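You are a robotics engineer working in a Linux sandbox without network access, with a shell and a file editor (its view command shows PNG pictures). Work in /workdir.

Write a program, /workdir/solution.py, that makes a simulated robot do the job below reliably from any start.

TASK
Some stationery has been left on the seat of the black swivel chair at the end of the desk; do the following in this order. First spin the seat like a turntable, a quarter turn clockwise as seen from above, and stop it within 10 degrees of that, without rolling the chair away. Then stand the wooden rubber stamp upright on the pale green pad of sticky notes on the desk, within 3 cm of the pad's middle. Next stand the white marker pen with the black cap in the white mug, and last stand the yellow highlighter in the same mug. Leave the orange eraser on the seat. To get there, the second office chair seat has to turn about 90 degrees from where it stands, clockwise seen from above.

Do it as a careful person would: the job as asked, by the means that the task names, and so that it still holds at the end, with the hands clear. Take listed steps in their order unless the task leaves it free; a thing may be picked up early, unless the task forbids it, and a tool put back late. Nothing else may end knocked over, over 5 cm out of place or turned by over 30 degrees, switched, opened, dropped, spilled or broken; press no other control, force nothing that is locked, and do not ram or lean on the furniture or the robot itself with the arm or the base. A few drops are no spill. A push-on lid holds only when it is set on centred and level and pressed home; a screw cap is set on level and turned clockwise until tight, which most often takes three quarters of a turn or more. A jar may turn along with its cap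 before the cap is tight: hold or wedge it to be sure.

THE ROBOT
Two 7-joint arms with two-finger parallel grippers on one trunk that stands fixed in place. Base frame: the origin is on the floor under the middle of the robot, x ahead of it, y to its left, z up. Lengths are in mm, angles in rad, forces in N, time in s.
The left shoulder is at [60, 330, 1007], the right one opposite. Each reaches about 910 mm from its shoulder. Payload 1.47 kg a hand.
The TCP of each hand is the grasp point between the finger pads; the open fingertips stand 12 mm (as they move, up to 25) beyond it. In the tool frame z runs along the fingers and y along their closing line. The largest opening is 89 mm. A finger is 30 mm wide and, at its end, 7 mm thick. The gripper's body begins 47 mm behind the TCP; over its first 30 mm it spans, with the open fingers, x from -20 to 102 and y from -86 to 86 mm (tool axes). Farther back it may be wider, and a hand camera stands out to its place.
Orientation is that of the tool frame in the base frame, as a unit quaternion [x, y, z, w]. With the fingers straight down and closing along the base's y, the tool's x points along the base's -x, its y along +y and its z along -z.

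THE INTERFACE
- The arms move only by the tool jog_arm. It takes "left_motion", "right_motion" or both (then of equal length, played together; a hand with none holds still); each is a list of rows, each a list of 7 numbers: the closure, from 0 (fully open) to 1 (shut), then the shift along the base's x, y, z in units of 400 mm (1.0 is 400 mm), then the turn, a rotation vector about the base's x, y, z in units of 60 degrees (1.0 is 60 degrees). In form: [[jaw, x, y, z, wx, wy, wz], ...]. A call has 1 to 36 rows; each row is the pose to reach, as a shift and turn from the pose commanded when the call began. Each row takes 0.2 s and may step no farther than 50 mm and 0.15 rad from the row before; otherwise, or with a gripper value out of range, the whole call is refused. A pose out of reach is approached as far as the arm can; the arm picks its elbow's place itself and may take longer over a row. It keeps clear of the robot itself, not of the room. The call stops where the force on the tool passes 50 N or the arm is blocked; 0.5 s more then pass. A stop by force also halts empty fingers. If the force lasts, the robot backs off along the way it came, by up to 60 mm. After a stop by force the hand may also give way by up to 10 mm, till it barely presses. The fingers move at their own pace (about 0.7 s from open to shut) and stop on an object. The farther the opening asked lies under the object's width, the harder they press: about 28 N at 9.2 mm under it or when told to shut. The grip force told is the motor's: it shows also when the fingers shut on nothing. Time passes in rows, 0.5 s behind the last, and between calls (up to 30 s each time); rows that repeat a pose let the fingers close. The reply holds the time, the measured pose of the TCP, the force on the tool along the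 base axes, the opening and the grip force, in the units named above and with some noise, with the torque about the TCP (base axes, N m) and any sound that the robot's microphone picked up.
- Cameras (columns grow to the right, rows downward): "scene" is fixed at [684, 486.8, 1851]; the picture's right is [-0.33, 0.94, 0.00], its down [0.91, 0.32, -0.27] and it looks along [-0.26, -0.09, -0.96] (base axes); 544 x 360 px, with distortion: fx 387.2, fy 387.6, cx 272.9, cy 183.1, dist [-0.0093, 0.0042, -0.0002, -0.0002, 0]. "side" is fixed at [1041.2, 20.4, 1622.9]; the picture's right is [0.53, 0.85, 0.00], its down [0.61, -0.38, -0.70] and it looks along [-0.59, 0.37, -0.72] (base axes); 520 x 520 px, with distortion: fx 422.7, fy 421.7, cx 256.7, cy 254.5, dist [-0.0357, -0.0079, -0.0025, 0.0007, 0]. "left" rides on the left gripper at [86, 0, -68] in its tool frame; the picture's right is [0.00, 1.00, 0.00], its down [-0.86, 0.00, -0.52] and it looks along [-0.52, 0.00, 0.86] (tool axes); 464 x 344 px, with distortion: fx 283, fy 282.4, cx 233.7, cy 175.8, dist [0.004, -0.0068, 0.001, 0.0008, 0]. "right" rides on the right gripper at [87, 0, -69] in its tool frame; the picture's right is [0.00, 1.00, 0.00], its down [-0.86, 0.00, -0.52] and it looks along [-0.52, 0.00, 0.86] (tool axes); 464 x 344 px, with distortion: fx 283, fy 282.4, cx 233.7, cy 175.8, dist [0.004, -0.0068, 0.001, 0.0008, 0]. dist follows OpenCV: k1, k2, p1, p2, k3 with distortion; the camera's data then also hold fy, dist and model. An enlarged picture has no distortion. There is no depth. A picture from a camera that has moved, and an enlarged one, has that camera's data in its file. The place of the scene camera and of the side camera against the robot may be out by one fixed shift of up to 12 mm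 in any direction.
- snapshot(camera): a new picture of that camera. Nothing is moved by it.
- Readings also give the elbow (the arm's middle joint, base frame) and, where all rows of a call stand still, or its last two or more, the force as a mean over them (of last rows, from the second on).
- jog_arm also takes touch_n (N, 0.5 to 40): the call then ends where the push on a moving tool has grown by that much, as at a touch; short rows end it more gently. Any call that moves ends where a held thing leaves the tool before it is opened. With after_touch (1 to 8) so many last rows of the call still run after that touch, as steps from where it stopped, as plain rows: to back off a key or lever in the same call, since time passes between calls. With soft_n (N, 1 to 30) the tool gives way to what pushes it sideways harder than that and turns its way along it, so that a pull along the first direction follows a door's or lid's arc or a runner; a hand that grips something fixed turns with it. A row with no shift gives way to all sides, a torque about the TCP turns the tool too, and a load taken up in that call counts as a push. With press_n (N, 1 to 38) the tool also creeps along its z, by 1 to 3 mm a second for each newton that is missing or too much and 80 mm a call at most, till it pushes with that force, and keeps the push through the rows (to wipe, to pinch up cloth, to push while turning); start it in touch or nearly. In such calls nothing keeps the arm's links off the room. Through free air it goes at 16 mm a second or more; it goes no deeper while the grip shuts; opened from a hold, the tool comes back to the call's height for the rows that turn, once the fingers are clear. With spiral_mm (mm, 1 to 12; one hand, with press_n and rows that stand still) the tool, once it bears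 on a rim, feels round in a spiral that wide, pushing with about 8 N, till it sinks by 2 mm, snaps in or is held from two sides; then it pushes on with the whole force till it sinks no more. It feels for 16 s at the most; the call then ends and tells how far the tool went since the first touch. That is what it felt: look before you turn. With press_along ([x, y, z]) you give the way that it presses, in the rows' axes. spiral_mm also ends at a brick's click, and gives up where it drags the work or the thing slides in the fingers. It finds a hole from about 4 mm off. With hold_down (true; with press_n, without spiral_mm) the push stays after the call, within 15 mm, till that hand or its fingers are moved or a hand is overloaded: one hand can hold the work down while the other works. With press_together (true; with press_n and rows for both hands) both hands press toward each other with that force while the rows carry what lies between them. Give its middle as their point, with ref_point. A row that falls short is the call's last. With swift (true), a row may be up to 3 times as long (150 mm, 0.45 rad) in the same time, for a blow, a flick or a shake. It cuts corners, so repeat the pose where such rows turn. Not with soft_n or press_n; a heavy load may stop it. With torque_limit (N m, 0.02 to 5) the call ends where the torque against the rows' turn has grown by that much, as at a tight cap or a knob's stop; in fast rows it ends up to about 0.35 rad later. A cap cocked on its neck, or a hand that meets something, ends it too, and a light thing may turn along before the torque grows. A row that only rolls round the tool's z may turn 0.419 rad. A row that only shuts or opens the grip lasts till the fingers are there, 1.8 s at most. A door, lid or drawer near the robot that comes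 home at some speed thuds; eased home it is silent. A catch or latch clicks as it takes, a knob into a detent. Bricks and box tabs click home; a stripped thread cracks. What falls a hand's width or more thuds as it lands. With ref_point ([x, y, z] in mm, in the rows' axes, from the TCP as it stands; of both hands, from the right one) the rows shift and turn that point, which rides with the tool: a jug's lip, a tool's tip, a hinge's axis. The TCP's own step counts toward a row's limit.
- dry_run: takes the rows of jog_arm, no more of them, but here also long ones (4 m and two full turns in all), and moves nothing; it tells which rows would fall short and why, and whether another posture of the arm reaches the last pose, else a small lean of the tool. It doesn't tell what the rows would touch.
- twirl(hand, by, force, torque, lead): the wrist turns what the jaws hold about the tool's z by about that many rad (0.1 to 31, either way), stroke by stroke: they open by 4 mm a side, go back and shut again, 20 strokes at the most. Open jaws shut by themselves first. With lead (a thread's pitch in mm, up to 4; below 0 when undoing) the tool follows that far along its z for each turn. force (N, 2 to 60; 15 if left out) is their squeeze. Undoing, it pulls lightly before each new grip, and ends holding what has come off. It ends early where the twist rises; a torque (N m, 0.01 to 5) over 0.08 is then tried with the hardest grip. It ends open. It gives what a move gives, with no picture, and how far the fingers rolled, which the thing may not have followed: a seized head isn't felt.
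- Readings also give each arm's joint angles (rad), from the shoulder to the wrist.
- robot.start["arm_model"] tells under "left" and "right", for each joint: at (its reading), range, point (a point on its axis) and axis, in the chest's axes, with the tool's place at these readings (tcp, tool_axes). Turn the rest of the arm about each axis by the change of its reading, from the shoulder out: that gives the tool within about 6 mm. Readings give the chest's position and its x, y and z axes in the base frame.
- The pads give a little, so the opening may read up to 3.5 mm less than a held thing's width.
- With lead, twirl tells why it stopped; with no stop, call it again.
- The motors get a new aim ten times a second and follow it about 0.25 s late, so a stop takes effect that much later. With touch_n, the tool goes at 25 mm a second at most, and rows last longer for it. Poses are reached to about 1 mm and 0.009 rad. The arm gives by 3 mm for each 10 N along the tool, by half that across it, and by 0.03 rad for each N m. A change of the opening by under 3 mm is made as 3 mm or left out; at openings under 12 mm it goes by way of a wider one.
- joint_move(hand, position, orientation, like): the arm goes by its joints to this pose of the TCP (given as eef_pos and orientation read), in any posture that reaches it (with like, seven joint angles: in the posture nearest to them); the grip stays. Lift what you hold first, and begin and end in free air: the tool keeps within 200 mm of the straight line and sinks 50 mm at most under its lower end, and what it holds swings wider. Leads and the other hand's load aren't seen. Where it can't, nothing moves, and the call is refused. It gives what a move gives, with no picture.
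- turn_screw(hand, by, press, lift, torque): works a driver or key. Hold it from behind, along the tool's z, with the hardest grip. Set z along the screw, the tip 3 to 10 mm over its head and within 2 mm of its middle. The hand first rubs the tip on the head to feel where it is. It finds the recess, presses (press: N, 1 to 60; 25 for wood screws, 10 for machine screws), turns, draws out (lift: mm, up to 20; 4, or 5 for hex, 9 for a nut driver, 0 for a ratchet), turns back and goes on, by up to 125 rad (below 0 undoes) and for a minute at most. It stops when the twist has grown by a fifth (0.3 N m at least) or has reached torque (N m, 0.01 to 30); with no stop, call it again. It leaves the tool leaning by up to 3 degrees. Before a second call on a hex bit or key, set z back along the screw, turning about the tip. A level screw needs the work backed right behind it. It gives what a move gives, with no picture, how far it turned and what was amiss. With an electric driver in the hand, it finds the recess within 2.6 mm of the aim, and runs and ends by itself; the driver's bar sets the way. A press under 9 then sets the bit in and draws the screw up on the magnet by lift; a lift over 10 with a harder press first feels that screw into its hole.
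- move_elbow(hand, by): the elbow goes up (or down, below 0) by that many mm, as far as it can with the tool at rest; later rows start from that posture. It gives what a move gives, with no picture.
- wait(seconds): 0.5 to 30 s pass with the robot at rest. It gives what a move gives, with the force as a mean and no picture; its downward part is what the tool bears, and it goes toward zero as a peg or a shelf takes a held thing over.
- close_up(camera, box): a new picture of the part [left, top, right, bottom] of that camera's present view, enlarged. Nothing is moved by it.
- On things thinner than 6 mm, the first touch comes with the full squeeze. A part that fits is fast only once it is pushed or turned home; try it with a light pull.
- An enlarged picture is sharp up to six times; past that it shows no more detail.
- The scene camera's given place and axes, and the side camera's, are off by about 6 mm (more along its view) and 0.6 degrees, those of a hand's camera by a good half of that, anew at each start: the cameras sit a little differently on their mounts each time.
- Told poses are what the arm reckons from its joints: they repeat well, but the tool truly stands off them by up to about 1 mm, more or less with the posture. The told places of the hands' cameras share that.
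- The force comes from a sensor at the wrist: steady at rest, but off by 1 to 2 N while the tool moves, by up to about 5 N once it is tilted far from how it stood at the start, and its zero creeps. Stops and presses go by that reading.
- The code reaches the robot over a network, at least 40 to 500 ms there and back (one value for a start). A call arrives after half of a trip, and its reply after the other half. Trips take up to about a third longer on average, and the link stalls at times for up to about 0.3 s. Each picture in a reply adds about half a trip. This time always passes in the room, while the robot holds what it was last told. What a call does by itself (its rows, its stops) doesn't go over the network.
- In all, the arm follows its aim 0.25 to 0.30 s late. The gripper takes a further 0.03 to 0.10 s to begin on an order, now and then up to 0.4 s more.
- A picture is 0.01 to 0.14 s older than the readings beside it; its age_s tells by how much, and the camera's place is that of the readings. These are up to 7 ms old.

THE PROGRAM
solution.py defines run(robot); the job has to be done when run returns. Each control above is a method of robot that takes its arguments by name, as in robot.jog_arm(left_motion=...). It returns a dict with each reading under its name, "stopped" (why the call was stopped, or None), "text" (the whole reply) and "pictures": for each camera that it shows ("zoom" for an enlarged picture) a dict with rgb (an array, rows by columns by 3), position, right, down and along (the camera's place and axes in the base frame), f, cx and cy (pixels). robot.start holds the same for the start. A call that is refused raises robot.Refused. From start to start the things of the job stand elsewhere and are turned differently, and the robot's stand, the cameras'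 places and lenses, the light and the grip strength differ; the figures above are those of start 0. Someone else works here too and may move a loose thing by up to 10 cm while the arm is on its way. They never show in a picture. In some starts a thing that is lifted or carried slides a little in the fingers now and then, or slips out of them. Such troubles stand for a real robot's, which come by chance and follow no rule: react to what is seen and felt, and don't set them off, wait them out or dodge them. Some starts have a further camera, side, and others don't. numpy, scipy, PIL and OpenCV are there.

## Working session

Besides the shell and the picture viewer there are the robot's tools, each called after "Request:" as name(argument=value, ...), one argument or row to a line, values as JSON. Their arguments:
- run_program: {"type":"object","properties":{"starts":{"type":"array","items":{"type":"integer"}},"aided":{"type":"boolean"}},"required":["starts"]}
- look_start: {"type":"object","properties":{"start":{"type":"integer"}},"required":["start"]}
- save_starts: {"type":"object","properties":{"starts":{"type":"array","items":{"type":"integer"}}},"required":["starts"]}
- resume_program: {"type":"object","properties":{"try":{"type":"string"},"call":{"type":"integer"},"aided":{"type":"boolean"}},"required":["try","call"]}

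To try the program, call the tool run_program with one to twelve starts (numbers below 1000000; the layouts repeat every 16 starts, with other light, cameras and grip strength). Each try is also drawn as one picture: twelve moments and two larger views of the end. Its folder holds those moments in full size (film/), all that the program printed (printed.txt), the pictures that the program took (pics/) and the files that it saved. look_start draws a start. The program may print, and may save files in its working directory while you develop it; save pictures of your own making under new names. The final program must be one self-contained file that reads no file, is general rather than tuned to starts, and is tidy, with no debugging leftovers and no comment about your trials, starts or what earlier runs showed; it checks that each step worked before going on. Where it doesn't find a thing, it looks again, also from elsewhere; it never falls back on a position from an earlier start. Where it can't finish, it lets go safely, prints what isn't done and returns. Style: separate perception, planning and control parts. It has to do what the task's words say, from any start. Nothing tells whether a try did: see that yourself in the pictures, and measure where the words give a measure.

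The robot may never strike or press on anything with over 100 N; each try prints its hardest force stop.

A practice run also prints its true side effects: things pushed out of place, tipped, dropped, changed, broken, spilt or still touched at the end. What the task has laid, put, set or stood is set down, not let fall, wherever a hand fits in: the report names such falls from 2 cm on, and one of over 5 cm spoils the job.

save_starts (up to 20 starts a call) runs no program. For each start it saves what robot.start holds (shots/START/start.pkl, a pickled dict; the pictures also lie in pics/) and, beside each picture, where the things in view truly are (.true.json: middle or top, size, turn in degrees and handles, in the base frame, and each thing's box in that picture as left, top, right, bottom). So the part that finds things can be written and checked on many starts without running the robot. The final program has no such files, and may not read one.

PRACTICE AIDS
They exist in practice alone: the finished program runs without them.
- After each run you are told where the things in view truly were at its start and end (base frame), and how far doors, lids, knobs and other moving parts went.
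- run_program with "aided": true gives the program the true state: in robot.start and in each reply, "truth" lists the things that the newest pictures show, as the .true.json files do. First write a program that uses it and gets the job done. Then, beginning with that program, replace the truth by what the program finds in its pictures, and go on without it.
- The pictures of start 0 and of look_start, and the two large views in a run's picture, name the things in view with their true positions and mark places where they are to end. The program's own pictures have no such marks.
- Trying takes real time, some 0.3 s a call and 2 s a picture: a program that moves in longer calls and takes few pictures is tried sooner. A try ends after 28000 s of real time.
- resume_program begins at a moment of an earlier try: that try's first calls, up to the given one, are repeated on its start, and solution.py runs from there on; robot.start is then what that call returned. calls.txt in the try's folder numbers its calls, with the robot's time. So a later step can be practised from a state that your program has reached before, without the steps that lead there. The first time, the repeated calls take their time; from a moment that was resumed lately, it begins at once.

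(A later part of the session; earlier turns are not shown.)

```bash
cd /workdir; ls; wc -l src/*.py; cat src/a_common.py src/b_perception.py
```

```text
dev
my
pics
runs
shots
solution.py
src
start0
  203 src/a_common.py
  415 src/b_perception.py
  575 src/c_planning.py
  197 src/d_control.py
  340 src/e_job.py
 1730 total
"""Spin the chair's seat a quarter turn, then move the stamp to the pad and the pens to the mug.

Parts: shapes and geometry, perception, planning, control, and the job itself.
Lengths are in mm, angles in rad, forces in N, all in the robot's base frame.
"""
import itertools
from contextlib import contextmanager
from dataclasses import dataclass, field, replace

import cv2
import numpy as np
from scipy.spatial import cKDTree
from scipy.spatial.transform import Rotation

# ======================================================================================
# Shapes and geometry
# ======================================================================================

UP = np.array([0.0, 0.0, 1.0])
EAST, NORTH = np.array([1.0, 0.0, 0.0]), np.array([0.0, 1.0, 0.0])
DEG = np.pi / 180

# The chair in its own frame: origin on the floor under the swivel, y toward the backrest.
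SEAT_TOP, SEAT_OUTLINE_Z = 466.0, 445.0
SEAT_HALF_WIDTH, SEAT_FRONT, SEAT_REAR = 230.0, -230.0, 203.0
ARMREST_IN, ARMREST_OUT, ARMREST_FRONT, ARMREST_REAR = 250.0, 312.0, -128.0, 96.0
ARMREST_TOP, ARMREST_UNDER = 667.0, 638.0
POST_IN, POST_OUT, POST_HALF_WIDTH = 268.0, 287.0, 18.0
SPINE_HALF_WIDTH, SPINE_FRONT, SPINE_REAR = 33.0, 238.0, 250.0
BACK_HALF_WIDTH, BACK_HALF_THICKNESS, BACK_BULGE = 210.0, 23.0, 20.0
BACK_FOOT, BACK_HEAD = np.array([0.0, 225.0, 588.0]), np.array([0.0, 263.0, 997.0])
BACK_HEIGHT = float(np.linalg.norm(BACK_HEAD - BACK_FOOT))

DESK_TOP, DESK_END = 750.0, 480.0  # its end reaches so far from the corner by the chair
PAD_SIDE, PAD_TOP = 76.0, DESK_TOP + 10.0
MUG_RADIUS, MUG_BORE, MUG_HANDLE_REACH = 39.0, 35.0, 78.0
MUG_FLOOR, MUG_RIM = DESK_TOP + 7.0, DESK_TOP + 95.0
BIN_RADIUS, BIN_RIM = 118.0, DESK_TOP + 190.0

STAMP, MARKER, HIGHLIGHTER, ERASER = "rubber stamp", "marker pen", "highlighter", "eraser"
LENGTH = {STAMP: 78.0, MARKER: 135.0, HIGHLIGHTER: 122.0, ERASER: 62.0}
RADIUS = {STAMP: 16.0, MARKER: 9.0, HIGHLIGHTER: 8.5, ERASER: 11.0}
MARKER_BODY = (7.0, 86.0)  # its white part, from the foot
STAMP_BLOCK = np.array([60.0, 28.0, 20.0])
STAMP_KNOB_Z = LENGTH[STAMP] - RADIUS[STAMP]

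FULL_OPENING = 89.0


class Trouble(Exception):
    """A step could not be carried out as planned."""


@contextmanager
def tolerating_trouble():
    try:
        yield
    except Trouble as trouble:
        print(f"Setback: {trouble}.")


def ramp(x, low, high):
    return np.clip((x - low) / (high - low), 0, 1)


def unit(v):
    v = np.asarray(v, float)
    return v / np.maximum(np.linalg.norm(v, axis=-1, keepdims=True), 1e-9)


def turn(axis, angle):
    return Rotation.from_rotvec(unit(axis) * angle).as_matrix()


def heading(angle):
    return np.array([np.cos(angle), np.sin(angle), 0.0])


def azimuth(v):
    return float(np.arctan2(v[1], v[0]))


def wrap(angle):
    return (angle + np.pi) % (2 * np.pi) - np.pi


def at_height(p, z):
    return np.array([p[0], p[1], z], float)


def frame(z, x_hint):
    """Axes whose z is given and whose x lies as near x_hint as it can."""
    z = unit(z)
    x = unit(x_hint - np.dot(x_hint, z) * z)
    return np.column_stack([x, np.cross(z, x), z])


@dataclass
class Pose:
    p: np.ndarray
    R: np.ndarray = field(default_factory=lambda: np.eye(3))

    def __matmul__(self, other):
        return Pose(self.p + self.R @ other.p, self.R @ other.R)

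    def inverse(self):
        return Pose(-self.R.T @ self.p, self.R.T)

    def apply(self, points):
        return np.asarray(points, float) @ self.R.T + self.p

    def shifted(self, by):
        return Pose(self.p + by, self.R)

    def turned(self, axis, angle, about):
        R = turn(axis, angle)
        return Pose(about + R @ (self.p - about), R @ self.R)

    def distance_to(self, other):
        return float(np.linalg.norm(other.p - self.p))

    def angle_to(self, other):
        return float(Rotation.from_matrix(other.R @ self.R.T).magnitude())

    def toward(self, other, share):
        twist = Rotation.from_matrix(other.R @ self.R.T).as_rotvec()
        return Pose(self.p + share * (other.p - self.p),
                    Rotation.from_rotvec(share * twist).as_matrix() @ self.R)


def moved(balls, pose):
    """Balls, as rows of x, y, z and radius, taken from the pose's frame into the base frame."""
    return np.column_stack([pose.apply(balls[:, :3]), balls[:, 3]])


def backrest_pose():
    return Pose(BACK_FOOT, frame(BACK_HEAD - BACK_FOOT, EAST))


def yaw_of(pose):
    return azimuth(pose.R[:, 0])


def rests(name):
    """The poses in which a thing can rest with its middle over the origin; the stamp's first is upright."""
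    def lying(height, x_hint, droop=0.0):
        axis = np.cos(droop) * EAST - np.sin(droop) * UP
        return Pose(height * UP - axis * LENGTH[name] / 2, frame(axis, x_hint))

    if name == STAMP:
        return [Pose(np.zeros(3)), lying(15.0, NORTH), lying(23.0, UP, droop=18 * DEG)]
    return [lying(9.0 if name == ERASER else RADIUS[name], UP)]


@dataclass
class Thing:
    """A pen or the stamp. Its frame has the origin at its foot and z toward its cap or knob."""
    name: str
    pose: Pose
    support: float = SEAT_TOP

    @property
    def axis(self):
        return self.pose.R[:, 2]

    @property
    def middle(self):
        return self.pose.p + self.axis * LENGTH[self.name] / 2

    @property
    def upright(self):
        return self.axis[2] > np.cos(15 * DEG)

    def balls(self):
        """Balls that cover it."""
        if self.name == STAMP:
            local = [[x, 0, 11, 15] for x in (-19, 0, 19)] + [[0, 0, 34, 11], [0, 0, STAMP_KNOB_Z, 16]]
        else:
            radius = RADIUS[self.name]
            local = [[0, 0, z, radius] for z in np.linspace(6, LENGTH[self.name] - 6, 12)]
        return moved(np.array(local, float), self.pose)


@dataclass
class Room:
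    """Where things were last seen. The desk's pose is that of its corner by the chair."""
    chair: Pose = None
    desk: Pose = None
    bin: np.ndarray = None
    pad: np.ndarray = None
    mug: np.ndarray = None
    things: dict = field(default_factory=dict)

    def place_of(self, name):
        """Where a thing is to be stood."""
        return self.pad if name == STAMP else self.mug

    def shift_place(self, name, place):
        """Set where the thing's pad or mug is; what stands there goes along."""
        for thing in self.things.values():
            if thing.support == place[2]:
                thing.pose = thing.pose.shifted(place - self.place_of(name))
        setattr(self, "pad" if name == STAMP else "mug", place)

# ======================================================================================
# Perception
# ======================================================================================

# Tones, from a pixel's log brightness and its log ratios of red to green and green to blue.
# An edge of a thing shows as a step of about 1 or more in its tone. ANY is a step either way.
DARK, BRIGHT, WHITE, ANY, WARM, YELLOW, WOOD, ORANGE, MINT, GREEN = range(10)
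TONES = {
    DARK: lambda light, rg, gb: -3 * light,
    BRIGHT: lambda light, rg, gb: 3 * light - 3 * np.maximum(np.abs(rg) + np.abs(gb) - 0.25, 0),
    WHITE: lambda light, rg, gb: 1.7 * light - 3.5 * ramp(gb, 0.2, 0.6),
    ANY: lambda light, rg, gb: 3 * light,
    WARM: lambda light, rg, gb: 10 * (rg + gb),
    YELLOW: lambda light, rg, gb: 2.5 * ramp(gb - 1.5 * rg, 0.12, 0.5) * ramp(rg, -0.13, -0.03),
    WOOD: lambda light, rg, gb: (2.5 * ramp(rg, 0.05, 0.2) * ramp(gb, 0.08, 0.25) * ramp(rg, 0.56, 0.44)
                                 * ramp(gb - 1.5 * rg, 0.35, 0.15)),
    ORANGE: lambda light, rg, gb: 2.5 * ramp(rg, 0.3, 0.5) * ramp(gb, 0.35, 0.6),
    MINT: lambda light, rg, gb: 1.5 * light - 12 * np.clip(rg, -0.22, 0.06) * ramp(gb, 0.45, 0.3),
    GREEN: lambda light, rg, gb: 2.5 * ramp(-rg, 0.25, 0.5) * ramp(gb, 0.1, 0.3),
}


class View:
    """A picture, freed of distortion, with its camera."""

    def __init__(self, picture):
        self.place = np.array(picture["position"], float)
        self.axes = np.array([picture["right"], picture["down"], picture["along"]], float)
        self.focal = np.array([picture["f"], picture.get("fy", picture["f"])], float)
        self.centre = np.array([picture["cx"], picture["cy"]], float)
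        rgb = np.asarray(picture["rgb"], np.float32)
        self.size = np.array(rgb.shape[1::-1])
        if picture.get("dist") is not None and np.any(picture["dist"]):
            K = np.array([[self.focal[0], 0, self.centre[0]], [0, self.focal[1], self.centre[1]], [0, 0, 1]])
            maps = cv2.initUndistortRectifyMap(K, np.array(picture["dist"], float), None, K, rgb.shape[1::-1], cv2.CV_32FC1)
            rgb = cv2.remap(rgb, *maps, cv2.INTER_LINEAR, borderMode=cv2.BORDER_REPLICATE)
        red, green, blue = np.log(cv2.GaussianBlur(rgb, (0, 0), 0.8) + 6).transpose(2, 0, 1)
        self.colour = (np.log(rgb.mean(2) + 6), red - green, green - blue)
        self._tones = {}

    def project(self, points):
        local = (np.asarray(points, float) - self.place) @ self.axes.T
        return local[..., :2] / np.maximum(local[..., 2:], 1.0) * self.focal + self.centre

    def shows(self, points, border=0):
        pixels = self.project(points)
        return np.all((pixels >= border) & (pixels <= self.size - 1 - border), -1)

    def pixel_size(self, point):
        return float(np.linalg.norm(point - self.place) / self.focal[0])

    def sample(self, tone, pixels, blur):
        """The tone at rows of pixels, blurred by so many pixels."""
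        key = tone, round(blur, 1)
        if key not in self._tones:
            self._tones[key] = cv2.GaussianBlur(TONES[tone](*self.colour).astype(np.float32), (0, 0), key[1])
        return cv2.remap(self._tones[key], np.ascontiguousarray(pixels, np.float32), None, cv2.INTER_LINEAR,
                         borderMode=cv2.BORDER_REPLICATE)


class Outline:
    """Short pieces of a thing's edges, in its own frame, each with the tone on its inner side.

    A piece runs along a step through a point, at a radius from it. It shows when just one of its
    two faces is turned to the camera.
    """

    def __init__(self):
        self.pieces = []

    def _add(self, tone, point, step, out, faces, radius=0.0, depth=99.0):
        self.pieces.append(np.concatenate([point, step, out, *faces, [radius, depth, tone]]))
        return self

    def line(self, tone, a, b, out, faces, count, weight=1.0):
        a, b = np.array(a, float), np.array(b, float)
        for share in (np.arange(count) + 0.5) / count:
            self._add(tone, a + share * (b - a), weight * (b - a) / count, out, faces)
        return self

    def block(self, tone, low, high, spacing, corner=0.0, weight=1.0, within=Pose(np.zeros(3))):
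        """The silhouette of a box whose edges stop short of its rounded corners."""
        bounds, axes = np.array([low, high], float), within.R.T
        for along, first, second in itertools.product(range(3), (0, 1), (0, 1)):
            i, j = (along + 1) % 3, (along + 2) % 3
            ends = bounds + [[corner], [-corner]]
            ends[:, i], ends[:, j] = bounds[first, i], bounds[second, j]
            length = ends[1, along] - ends[0, along]
            if length > spacing / 3:
                faces = (2 * first - 1) * axes[i], (2 * second - 1) * axes[j]
                self.line(tone, *within.apply(ends), sum(faces), faces, int(np.ceil(length / spacing)), weight)
        return self

    def rod(self, tone, low, high, radius, count):
        """The two sides of a round part along z."""
        for share, side in itertools.product((np.arange(count) + 0.5) / count, (-1, 1)):
            self._add(tone, (low + share * (high - low)) * UP, (high - low) / count * UP, side * ASKEW, (UP, -UP), radius)
        return self

    def ring(self, tone, z, radius, count, out, faces, depth=99.0, weight=1.0):
        """A circle about z. Its outward direction and its faces are given as (radial, z) pairs."""
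        for angle in np.arange(count) * 2 * np.pi / count:
            radial = heading(angle)
            self._add(tone, radius * radial + z * UP, np.cross(UP, radial) * weight * 2 * np.pi * radius / count,
                      out[0] * radial + out[1] * UP, [r * radial + h * UP for r, h in faces], depth=depth)
        return self

    def ball(self, tone, centre, radius):
        for direction, side in itertools.product(itertools.product((1, 0, -1), repeat=3), (-1, 1)):
            if direction > (0, 0, 0):
                step = unit(direction)
                self._add(tone, centre, step * radius / 3, side * ASKEW, (step, -step), radius)
        return self

    def match(self, view, p, R, width, hidden=None):
        """How well the view bears the outline out at each pose, from -1 to 1.

        Tones are compared at the given width on either side of the edges.
        """
        pieces = np.array(self.pieces, np.float32)
        point, step, out, first, second = (pieces[:, k:k + 3] for k in range(0, 15, 3))
        radius, depth, tones = pieces[:, 15:].T
        pixel = view.pixel_size(p.mean(0))
        width = max(width, 1.2 * pixel)
        eye = np.einsum("pji,pj->pi", R, view.place - p).astype(np.float32)
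        rays = point - eye[:, None]
        normal = np.cross(step, rays)
        span = np.sqrt(np.einsum("pmi,pmi->pm", normal, normal)) + 1e-6
        normal *= (np.sign(np.einsum("pmi,mi->pm", normal, out)) / span)[..., None]
        weight = span * ((np.einsum("pmi,mi->pm", rays, first) < 0) ^ (np.einsum("pmi,mi->pm", rays, second) < 0))
        to_camera = (view.axes @ R).transpose(0, 2, 1).astype(np.float32)
        rays, normal = rays @ to_camera, normal @ to_camera
        sides = []
        for offset in (radius - np.minimum(width, depth), radius + np.float32(width)):
            local = rays + offset[:, None] * normal
            sides.append(local[..., :2] / np.maximum(local[..., 2:], 1) * view.focal.astype(np.float32)
                         + view.centre.astype(np.float32))
        contrast = np.zeros_like(span)
        for tone in np.unique(tones).astype(int):
            inner, outer = (view.sample(tone, side[:, tones == tone], 0.5 * width / pixel) for side in sides)
            contrast[:, tones == tone] = np.abs(inner - outer) if tone == ANY else inner - outer
        across, down = sides[1][..., 0], sides[1][..., 1]
        contrast *= (across > 0) & (down > 0) & (across < view.size[0] - 1) & (down < view.size[1] - 1)
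        if hidden:
            contrast *= ~hidden(view, point @ R.transpose(0, 2, 1) + p[:, None])
        return (weight * contrast / np.sqrt(1 + contrast ** 2)).sum(1) / (weight.sum(1) + 1e-6)


ASKEW = unit([0.83, 0.51, 0.23])  # parallel to none of the outlines' steps
SILHOUETTE_TOP, SILHOUETTE_FOOT = ((1, 1), ((1, 0), (0, 1))), ((1, -1), ((1, 0), (0, -1)))
FROM_ABOVE, FROM_OUTSIDE = ((0, 1), (0, 0)), ((1, 0), (0, 0))


def chair_outline():
    shape = Outline().block(DARK, [-SEAT_HALF_WIDTH, SEAT_FRONT, SEAT_OUTLINE_Z - 1],
                            [SEAT_HALF_WIDTH, SEAT_REAR, SEAT_OUTLINE_Z], 70, corner=45)
    for side in (-1, 1):
        left, right = sorted([side * ARMREST_IN, side * ARMREST_OUT])
        shape.block(DARK, [left + 3, ARMREST_FRONT, ARMREST_UNDER], [right - 3, ARMREST_REAR, ARMREST_TOP - 3], 45, corner=12)
        left, right = sorted([side * POST_IN, side * POST_OUT])
        shape.block(DARK, [left, -POST_HALF_WIDTH, 440], [right, POST_HALF_WIDTH, 610], 40, corner=30, weight=4)
    shape.block(DARK, [-SPINE_HALF_WIDTH, SPINE_FRONT, 420], [SPINE_HALF_WIDTH, SPINE_REAR, 580], 40, corner=30, weight=4)
    corner = np.array([BACK_HALF_WIDTH, BACK_HALF_THICKNESS, 0])
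    return shape.block(DARK, -corner, corner + BACK_HEIGHT * UP, 110, corner=45, weight=0.5, within=backrest_pose())


def desk_edges():
    """The edges at the corner nearest the chair; the top stretches from there along x and against y."""
    end, front = Outline(), Outline()
    for tone in (BRIGHT, WARM):
        end.line(tone, [10, 0, 0], [520, 0, 0], NORTH, (UP, 0 * UP), 14)
        front.line(tone, [0, -10, 0], [0, -360, 0], -EAST, (UP, 0 * UP), 10)
    return end, front


def pad_outline():
    return Outline().block(MINT, [-PAD_SIDE / 2, -PAD_SIDE / 2, DESK_TOP - PAD_TOP + 4], [PAD_SIDE / 2, PAD_SIDE / 2, 0], 16, corner=2)


def mug_outline():
    height, lip = MUG_RIM - DESK_TOP, (MUG_RADIUS - MUG_BORE) / 2
    return (Outline().ring(BRIGHT, height, MUG_RADIUS, 24, *SILHOUETTE_TOP, depth=lip)
            .ring(BRIGHT, height, MUG_BORE, 24, (-1, 0), FROM_ABOVE, depth=lip)
            .rod(ANY, 6, height, MUG_RADIUS, 5).ring(ANY, 2, MUG_RADIUS - 1, 16, *SILHOUETTE_FOOT))


def bin_outline():
    return (Outline().ring(GREEN, 0, BIN_RADIUS, 24, (1, 0), FROM_ABOVE, depth=10)
            .ring(GREEN, 0, BIN_RADIUS - 22, 24, (-1, 0), FROM_ABOVE, depth=10))


def thing_outline(name, on_seat):
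    length, radius, shape = LENGTH[name], RADIUS[name], Outline()
    if name == STAMP:
        shape.block(WOOD, STAMP_BLOCK * [-0.5, -0.5, 0.3], STAMP_BLOCK * [0.5, 0.5, 1], 13, corner=2)
        return shape.rod(WOOD, STAMP_BLOCK[2] + 4, STAMP_KNOB_Z - radius - 3, 7, 2).ball(WOOD, STAMP_KNOB_Z * UP, radius)
    if name == ERASER:
        return (shape.block(ORANGE, [-5, -radius, 0], [1, radius, 40], 12)
                .block(WHITE, [-5, -radius, 40], [1, radius, length], 12, weight=0.5))
    if name == HIGHLIGHTER:
        return (shape.rod(YELLOW, 8, length - 3, radius, 9).ring(YELLOW, 8, radius, 8, (0, -1), FROM_OUTSIDE)
                .ring(YELLOW, length, radius - 1, 8, *SILHOUETTE_TOP)
                .rod(WHITE, 1, 8, radius - 0.5, 1).ring(WHITE, 0, radius - 1, 8, *SILHOUETTE_FOOT))
    low, high = MARKER_BODY
    if on_seat:
        return (shape.rod(WHITE, low, high, radius, 7).ring(WHITE, low, radius, 8, (0, -1), FROM_OUTSIDE)
                .ring(WHITE, high, radius, 8, (0, 1), FROM_OUTSIDE))
    return (shape.rod(ANY, low, high, radius, 7).ring(BRIGHT, low, radius, 12, (0, -1), FROM_OUTSIDE, weight=5)
            .ring(BRIGHT, high, radius, 12, (0, 1), FROM_OUTSIDE, weight=5)
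            .rod(DARK, 1, low - 1, radius, 1).ring(DARK, 0, radius, 12, *SILHOUETTE_FOOT, depth=low / 2)
            .rod(DARK, high + 2, length - 2, radius + 0.5, 5).ring(DARK, length, radius, 8, *SILHOUETTE_TOP))


@dataclass
class Search:
    """Poses around a guess: shifted along, and turned about, the axes of a hub, within six limits.

    Steps are as fine as a width in mm; turns count by the lever.
    """
    guess: Pose
    hub: Pose
    limits: tuple
    lever: float

    def poses(self, moves):
        turns = Rotation.from_rotvec(moves[:, 3:] @ self.hub.R.T / self.lever).as_matrix()
        return self.hub.p + moves[:, :3] @ self.hub.R.T + turns @ (self.guess.p - self.hub.p), turns @ self.guess.R

    def run(self, rate, coarse, fine, keep=5):
        """The best (score, pose) pairs under rate(places, axes, width), best first."""
        reach = np.array(self.limits, float) * np.repeat([1, self.lever], 3)
        grid = np.stack(np.meshgrid(*[np.linspace(-r, r, 1 + 2 * int(np.ceil(r / coarse))) for r in reach]), -1).reshape(-1, 6)
        scores = np.concatenate([rate(*self.poses(part), coarse) for part in np.array_split(grid, 1 + len(grid) // 2000)])
        rng, found = np.random.default_rng(0), []
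        for _ in range(min(keep, len(grid))):
            best = grid[scores.argmax()]
            scores[np.abs(grid - best).max(1) < 2.5 * coarse] = -2
            for spread in np.geomspace(0.8 * coarse, 0.15 * fine, 7):
                moves = np.clip(best + spread * rng.normal(size=(120, 6)) * (reach > 0), -reach, reach)
                best = moves[np.argsort(-rate(*self.poses(moves), max(fine, spread)))[:8]].mean(0)
            p, R = self.poses(best[None])
            found.append((float(rate(p, R, fine)[0]), Pose(p[0], R[0])))
        return sorted(found, key=lambda pair: -pair[0])


def fit(views, outline, search, coarse, fine, keep=5, hidden=None, doubt=lambda p, R: 0):
    """Poses of the outline that the views bear out together, less the doubt in them: (score, pose) pairs."""
    def rate(p, R, width):
        return np.mean([outline.match(view, p, R, width, hidden) for view in views], 0) - doubt(p, R)

    return search.run(rate, coarse, fine, keep)


def surest(fits, least):
    """The pose of the best fit, if its score is convincing."""
    score, pose = max(fits, key=lambda pair: pair[0])
    return pose if score >= least else None


@dataclass
class Area:
    """A level rectangle: its middle and axes, and how far it reaches along x and y."""
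    pose: Pose
    reach: tuple

    def search(self, guess, spin, lever):
        return Search(guess, self.pose, (*self.reach, 0, 0, 0, spin), lever)

    def holds(self, points, slack=0.0):
        return np.all(np.abs(self.pose.inverse().apply(points)[..., :2]) <= np.add(self.reach, slack), -1)


def around(place, reach):
    return Area(Pose(np.array(place, float)), (reach, reach))


def seat_area(chair):
    return Area(Pose(at_height(chair.apply([0, (SEAT_FRONT + SEAT_REAR) / 2, 0]), SEAT_TOP), chair.R),
                (SEAT_HALF_WIDTH - 15, (SEAT_REAR - SEAT_FRONT) / 2 - 15))


def desk_area(desk):
    return Area(Pose(at_height(desk.apply([DESK_END / 2, -DESK_END / 2, 0]), DESK_TOP), desk.R), (DESK_END / 2, DESK_END / 2))


# What the arms can work on lies in front of the robot: a chair to its left, a desk's corner about its middle.
CHAIR_RANGE = Area(Pose(np.array([560.0, 350.0, 0.0])), (250, 350))
DESK_RANGE = Area(Pose(np.array([340.0, 0.0, DESK_TOP])), (145, 280))


def find_chair(views, near=None):
    if near is None:
        return surest(fit(views, chair_outline(), CHAIR_RANGE.search(CHAIR_RANGE.pose, np.pi, 300), 26, 5, keep=8), 0.3)
    return surest(fit(views, chair_outline(), around(near.p, 50).search(near, 30 * DEG, 300), 16, 4, keep=3), 0.3)


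def find_desk(view):
    """The desk's corner, if both of its edges show."""
    def scores(p, R, width):
        return np.array([edge.match(view, p, R, width) for edge in desk_edges()])

    fits = DESK_RANGE.search(DESK_RANGE.pose, 0.2, 300).run(lambda p, R, width: [0.6, 0.4] @ scores(p, R, width), 14, 6)
    pose = fits[0][1]
    return surest([(scores(pose.p[None], pose.R[None], 6).min(), pose)], 0.35)


def find_bin(views, desk):
    area = around(at_height(desk.apply([DESK_END, -DESK_END / 2, 0]), BIN_RIM), 330)
    pose = surest(fit(views, bin_outline(), area.search(area.pose, 0, 100), 12, 6), 0.15)
    return pose and pose.p


def find_place(views, name, area, expected=None):
    """The middle of the pad's top (for the stamp) or of the mug's floor. Where expected, less of it need show."""
    def doubt(p, R):
        return 0 if expected is None else -0.15 * ramp(np.linalg.norm((p - expected)[:, :2], axis=1), 26, 16)

    if name == STAMP:
        search = area.search(Pose(at_height(area.pose.p, PAD_TOP)), np.pi / 4, 40)
        pose = surest(fit(views, pad_outline(), search, 9, 2.5, doubt=doubt), 0.6)
        return pose and pose.p
    search = area.search(Pose(at_height(area.pose.p, DESK_TOP)), 0, 40)
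    pose = surest(fit(views, mug_outline(), search, 4, 1.5, keep=10, doubt=doubt), 0.46)
    return pose and at_height(pose.p, MUG_FLOOR)


def cap_forward(view, marker):
    """The marker's pose, turned about its white body if the cap's faint streak lies at the other end."""
    def streak(pose):
        across = unit(np.cross(pose.R[:, 2], view.place - pose.p))
        strip = pose.apply(np.linspace(MARKER_BODY[1] + 10, LENGTH[MARKER] - 7, 16)[:, None, None] * UP)
        light = view.sample(ANY, view.project(strip + np.linspace(-15, 15, 31)[:, None] * across), 0.6)
        return np.abs(np.median(np.gradient(cv2.GaussianBlur(light, (0, 0), 1.0), axis=1), 0)).mean()

    return max(marker, marker.turned(UP, np.pi, marker.apply(np.mean(MARKER_BODY) * UP)), key=streak)


CONVINCING = {STAMP: 0.42, MARKER: 0.58, HIGHLIGHTER: 0.45, ERASER: 0.48}


def find_resting(views, name, area):
    """The thing, if it lies on the area or, for the stamp, stands there."""
    support, fits = area.pose.p[2], []
    for rest in rests(name):
        search = area.search(rest.shifted(area.pose.p), np.pi / 2 if Thing(name, rest).upright else np.pi, LENGTH[name] / 3)
        fits += fit(views, thing_outline(name, support == SEAT_TOP), search, 8, 2, keep=6)
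    pose = surest(fits, CONVINCING[name])
    if pose and name == MARKER and support == SEAT_TOP:
        pose = cap_forward(views[-1], pose)
    return pose and Thing(name, pose, support)


def find_again(view, thing):
    """The thing, if it still rests where it was seen. Less of it need show than in a fresh search."""
    hub = Pose(thing.middle, frame(UP, EAST if thing.upright else thing.axis))
    search = Search(thing.pose, hub, (24, 16, 0, 0, 0, 16 * DEG), LENGTH[thing.name] / 3)
    pose = surest(fit([view], thing_outline(thing.name, thing.support == SEAT_TOP), search, 6, 2, keep=3), 0.36)
    if pose is None or pose.angle_to(thing.pose) > 10 * DEG:
        return None
    seen = replace(thing, pose=pose)
    return seen if Area(hub, (11 if thing.upright else 22, 9)).holds(seen.middle) else None


def find_held(views, load, tool):
    """The load in the tool's frame, which may have slid and swung between the fingers."""
    guess, grip = tool @ load.pose, load.pose.inverse().p

    def by_fingers(view, points):
        local = tool.inverse().apply(points)
        return (np.abs(local[..., 0]) < 17) & (local[..., 2] < 27) & (abs(tool.inverse().apply(view.place)[1]) > 50)

    def doubt(p, R):
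        return 0.0002 * np.sum((p + R @ grip - tool.p) ** 2, 1) + 0.3 * np.sum((R[:, :, 2] - guess.R[:, 2]) ** 2, 1)

    search = Search(guess, tool, (20, 4, 14, 0, 35 * DEG, 0), 0.8 * LENGTH[load.name])
    pose = surest(fit(views, thing_outline(load.name, False), search, 5, 1.5, 4, by_fingers, doubt), 0.17 if load.name == STAMP else 0.33)
    return pose and Thing(load.name, tool.inverse() @ pose)


def find_in_mug(views, name, mug):
    """A pen that stands on the mug's floor, either way up, and leans on its rim."""
    length, play = LENGTH[name], MUG_BORE - RADIUS[name] + 6

    def by_wall(view, points):
        depth = np.maximum(MUG_RIM - points[..., 2:], 0)
        crossing = points + (view.place - points) * depth / (view.place[2] - points[..., 2:])
        return (depth[..., 0] > 0) & (np.linalg.norm((crossing - mug)[..., :2], axis=-1) > MUG_BORE - 3)

    def doubt(p, R):
        at_floor, at_rim = (np.linalg.norm((p + R[:, :, 2] * (z - p[:, 2:]) / R[:, 2:, 2] - mug)[:, :2], axis=1)
                            for z in (MUG_FLOOR, MUG_RIM))
        end_on = ramp(np.linalg.norm(np.cross(R[:, :, 2], unit(mug + 60 * UP - views[0].place)), axis=1), 0.5, 0.1)
        return ramp(np.maximum(at_floor, at_rim), play, play + 20) + 0.3 * ramp(at_rim, play - 12, 0) + 0.6 * end_on

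    fits = []
    for guess in (Pose(mug), Pose(mug + length * UP, turn(EAST, np.pi))):
        search = Search(guess, Pose(mug), (play, play, 0, 32 * DEG, 32 * DEG, 0), 70)
        fits += fit(views, thing_outline(name, False), search, 8, 2, 4, by_wall, doubt)
    pose = surest(fits, 0.5 if name == MARKER else 0.25)
    return pose and Thing(name, pose, MUG_FLOOR)


def find_bare_patches(view, area):
    """Poses of strips on the desk, a pen long, where nothing shows: no thing and no edge."""
    steps = [np.arange(-reach, reach, 20.0) for reach in area.reach]
    patches = [area.pose @ Pose(np.array([x, y, 0]), R) for R in [turn(UP, angle * DEG) for angle in range(0, 180, 30)]
               for x, y in itertools.product(*steps)]
    strip = np.array([[x, y, 0] for x in np.linspace(-80, 80, 33) for y in np.linspace(-40, 40, 17)])
    points = np.array([patch.apply(strip) for patch in patches])
    pixels = view.project(points)
    rough = sum(np.abs(view.sample(tone, pixels, 1.0) - view.sample(tone, pixels, 4.0)) for tone in (ANY, YELLOW)).max(1)
    level = np.abs(view.sample(ANY, pixels, 4.0).mean(1) - np.median(view.sample(ANY, pixels, 4.0)))
    inside = area.holds(points).all(1) & view.shows(points).all(1)
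    return list(itertools.compress(patches, inside & (rough < 0.25) & (level < 1.0)))
```

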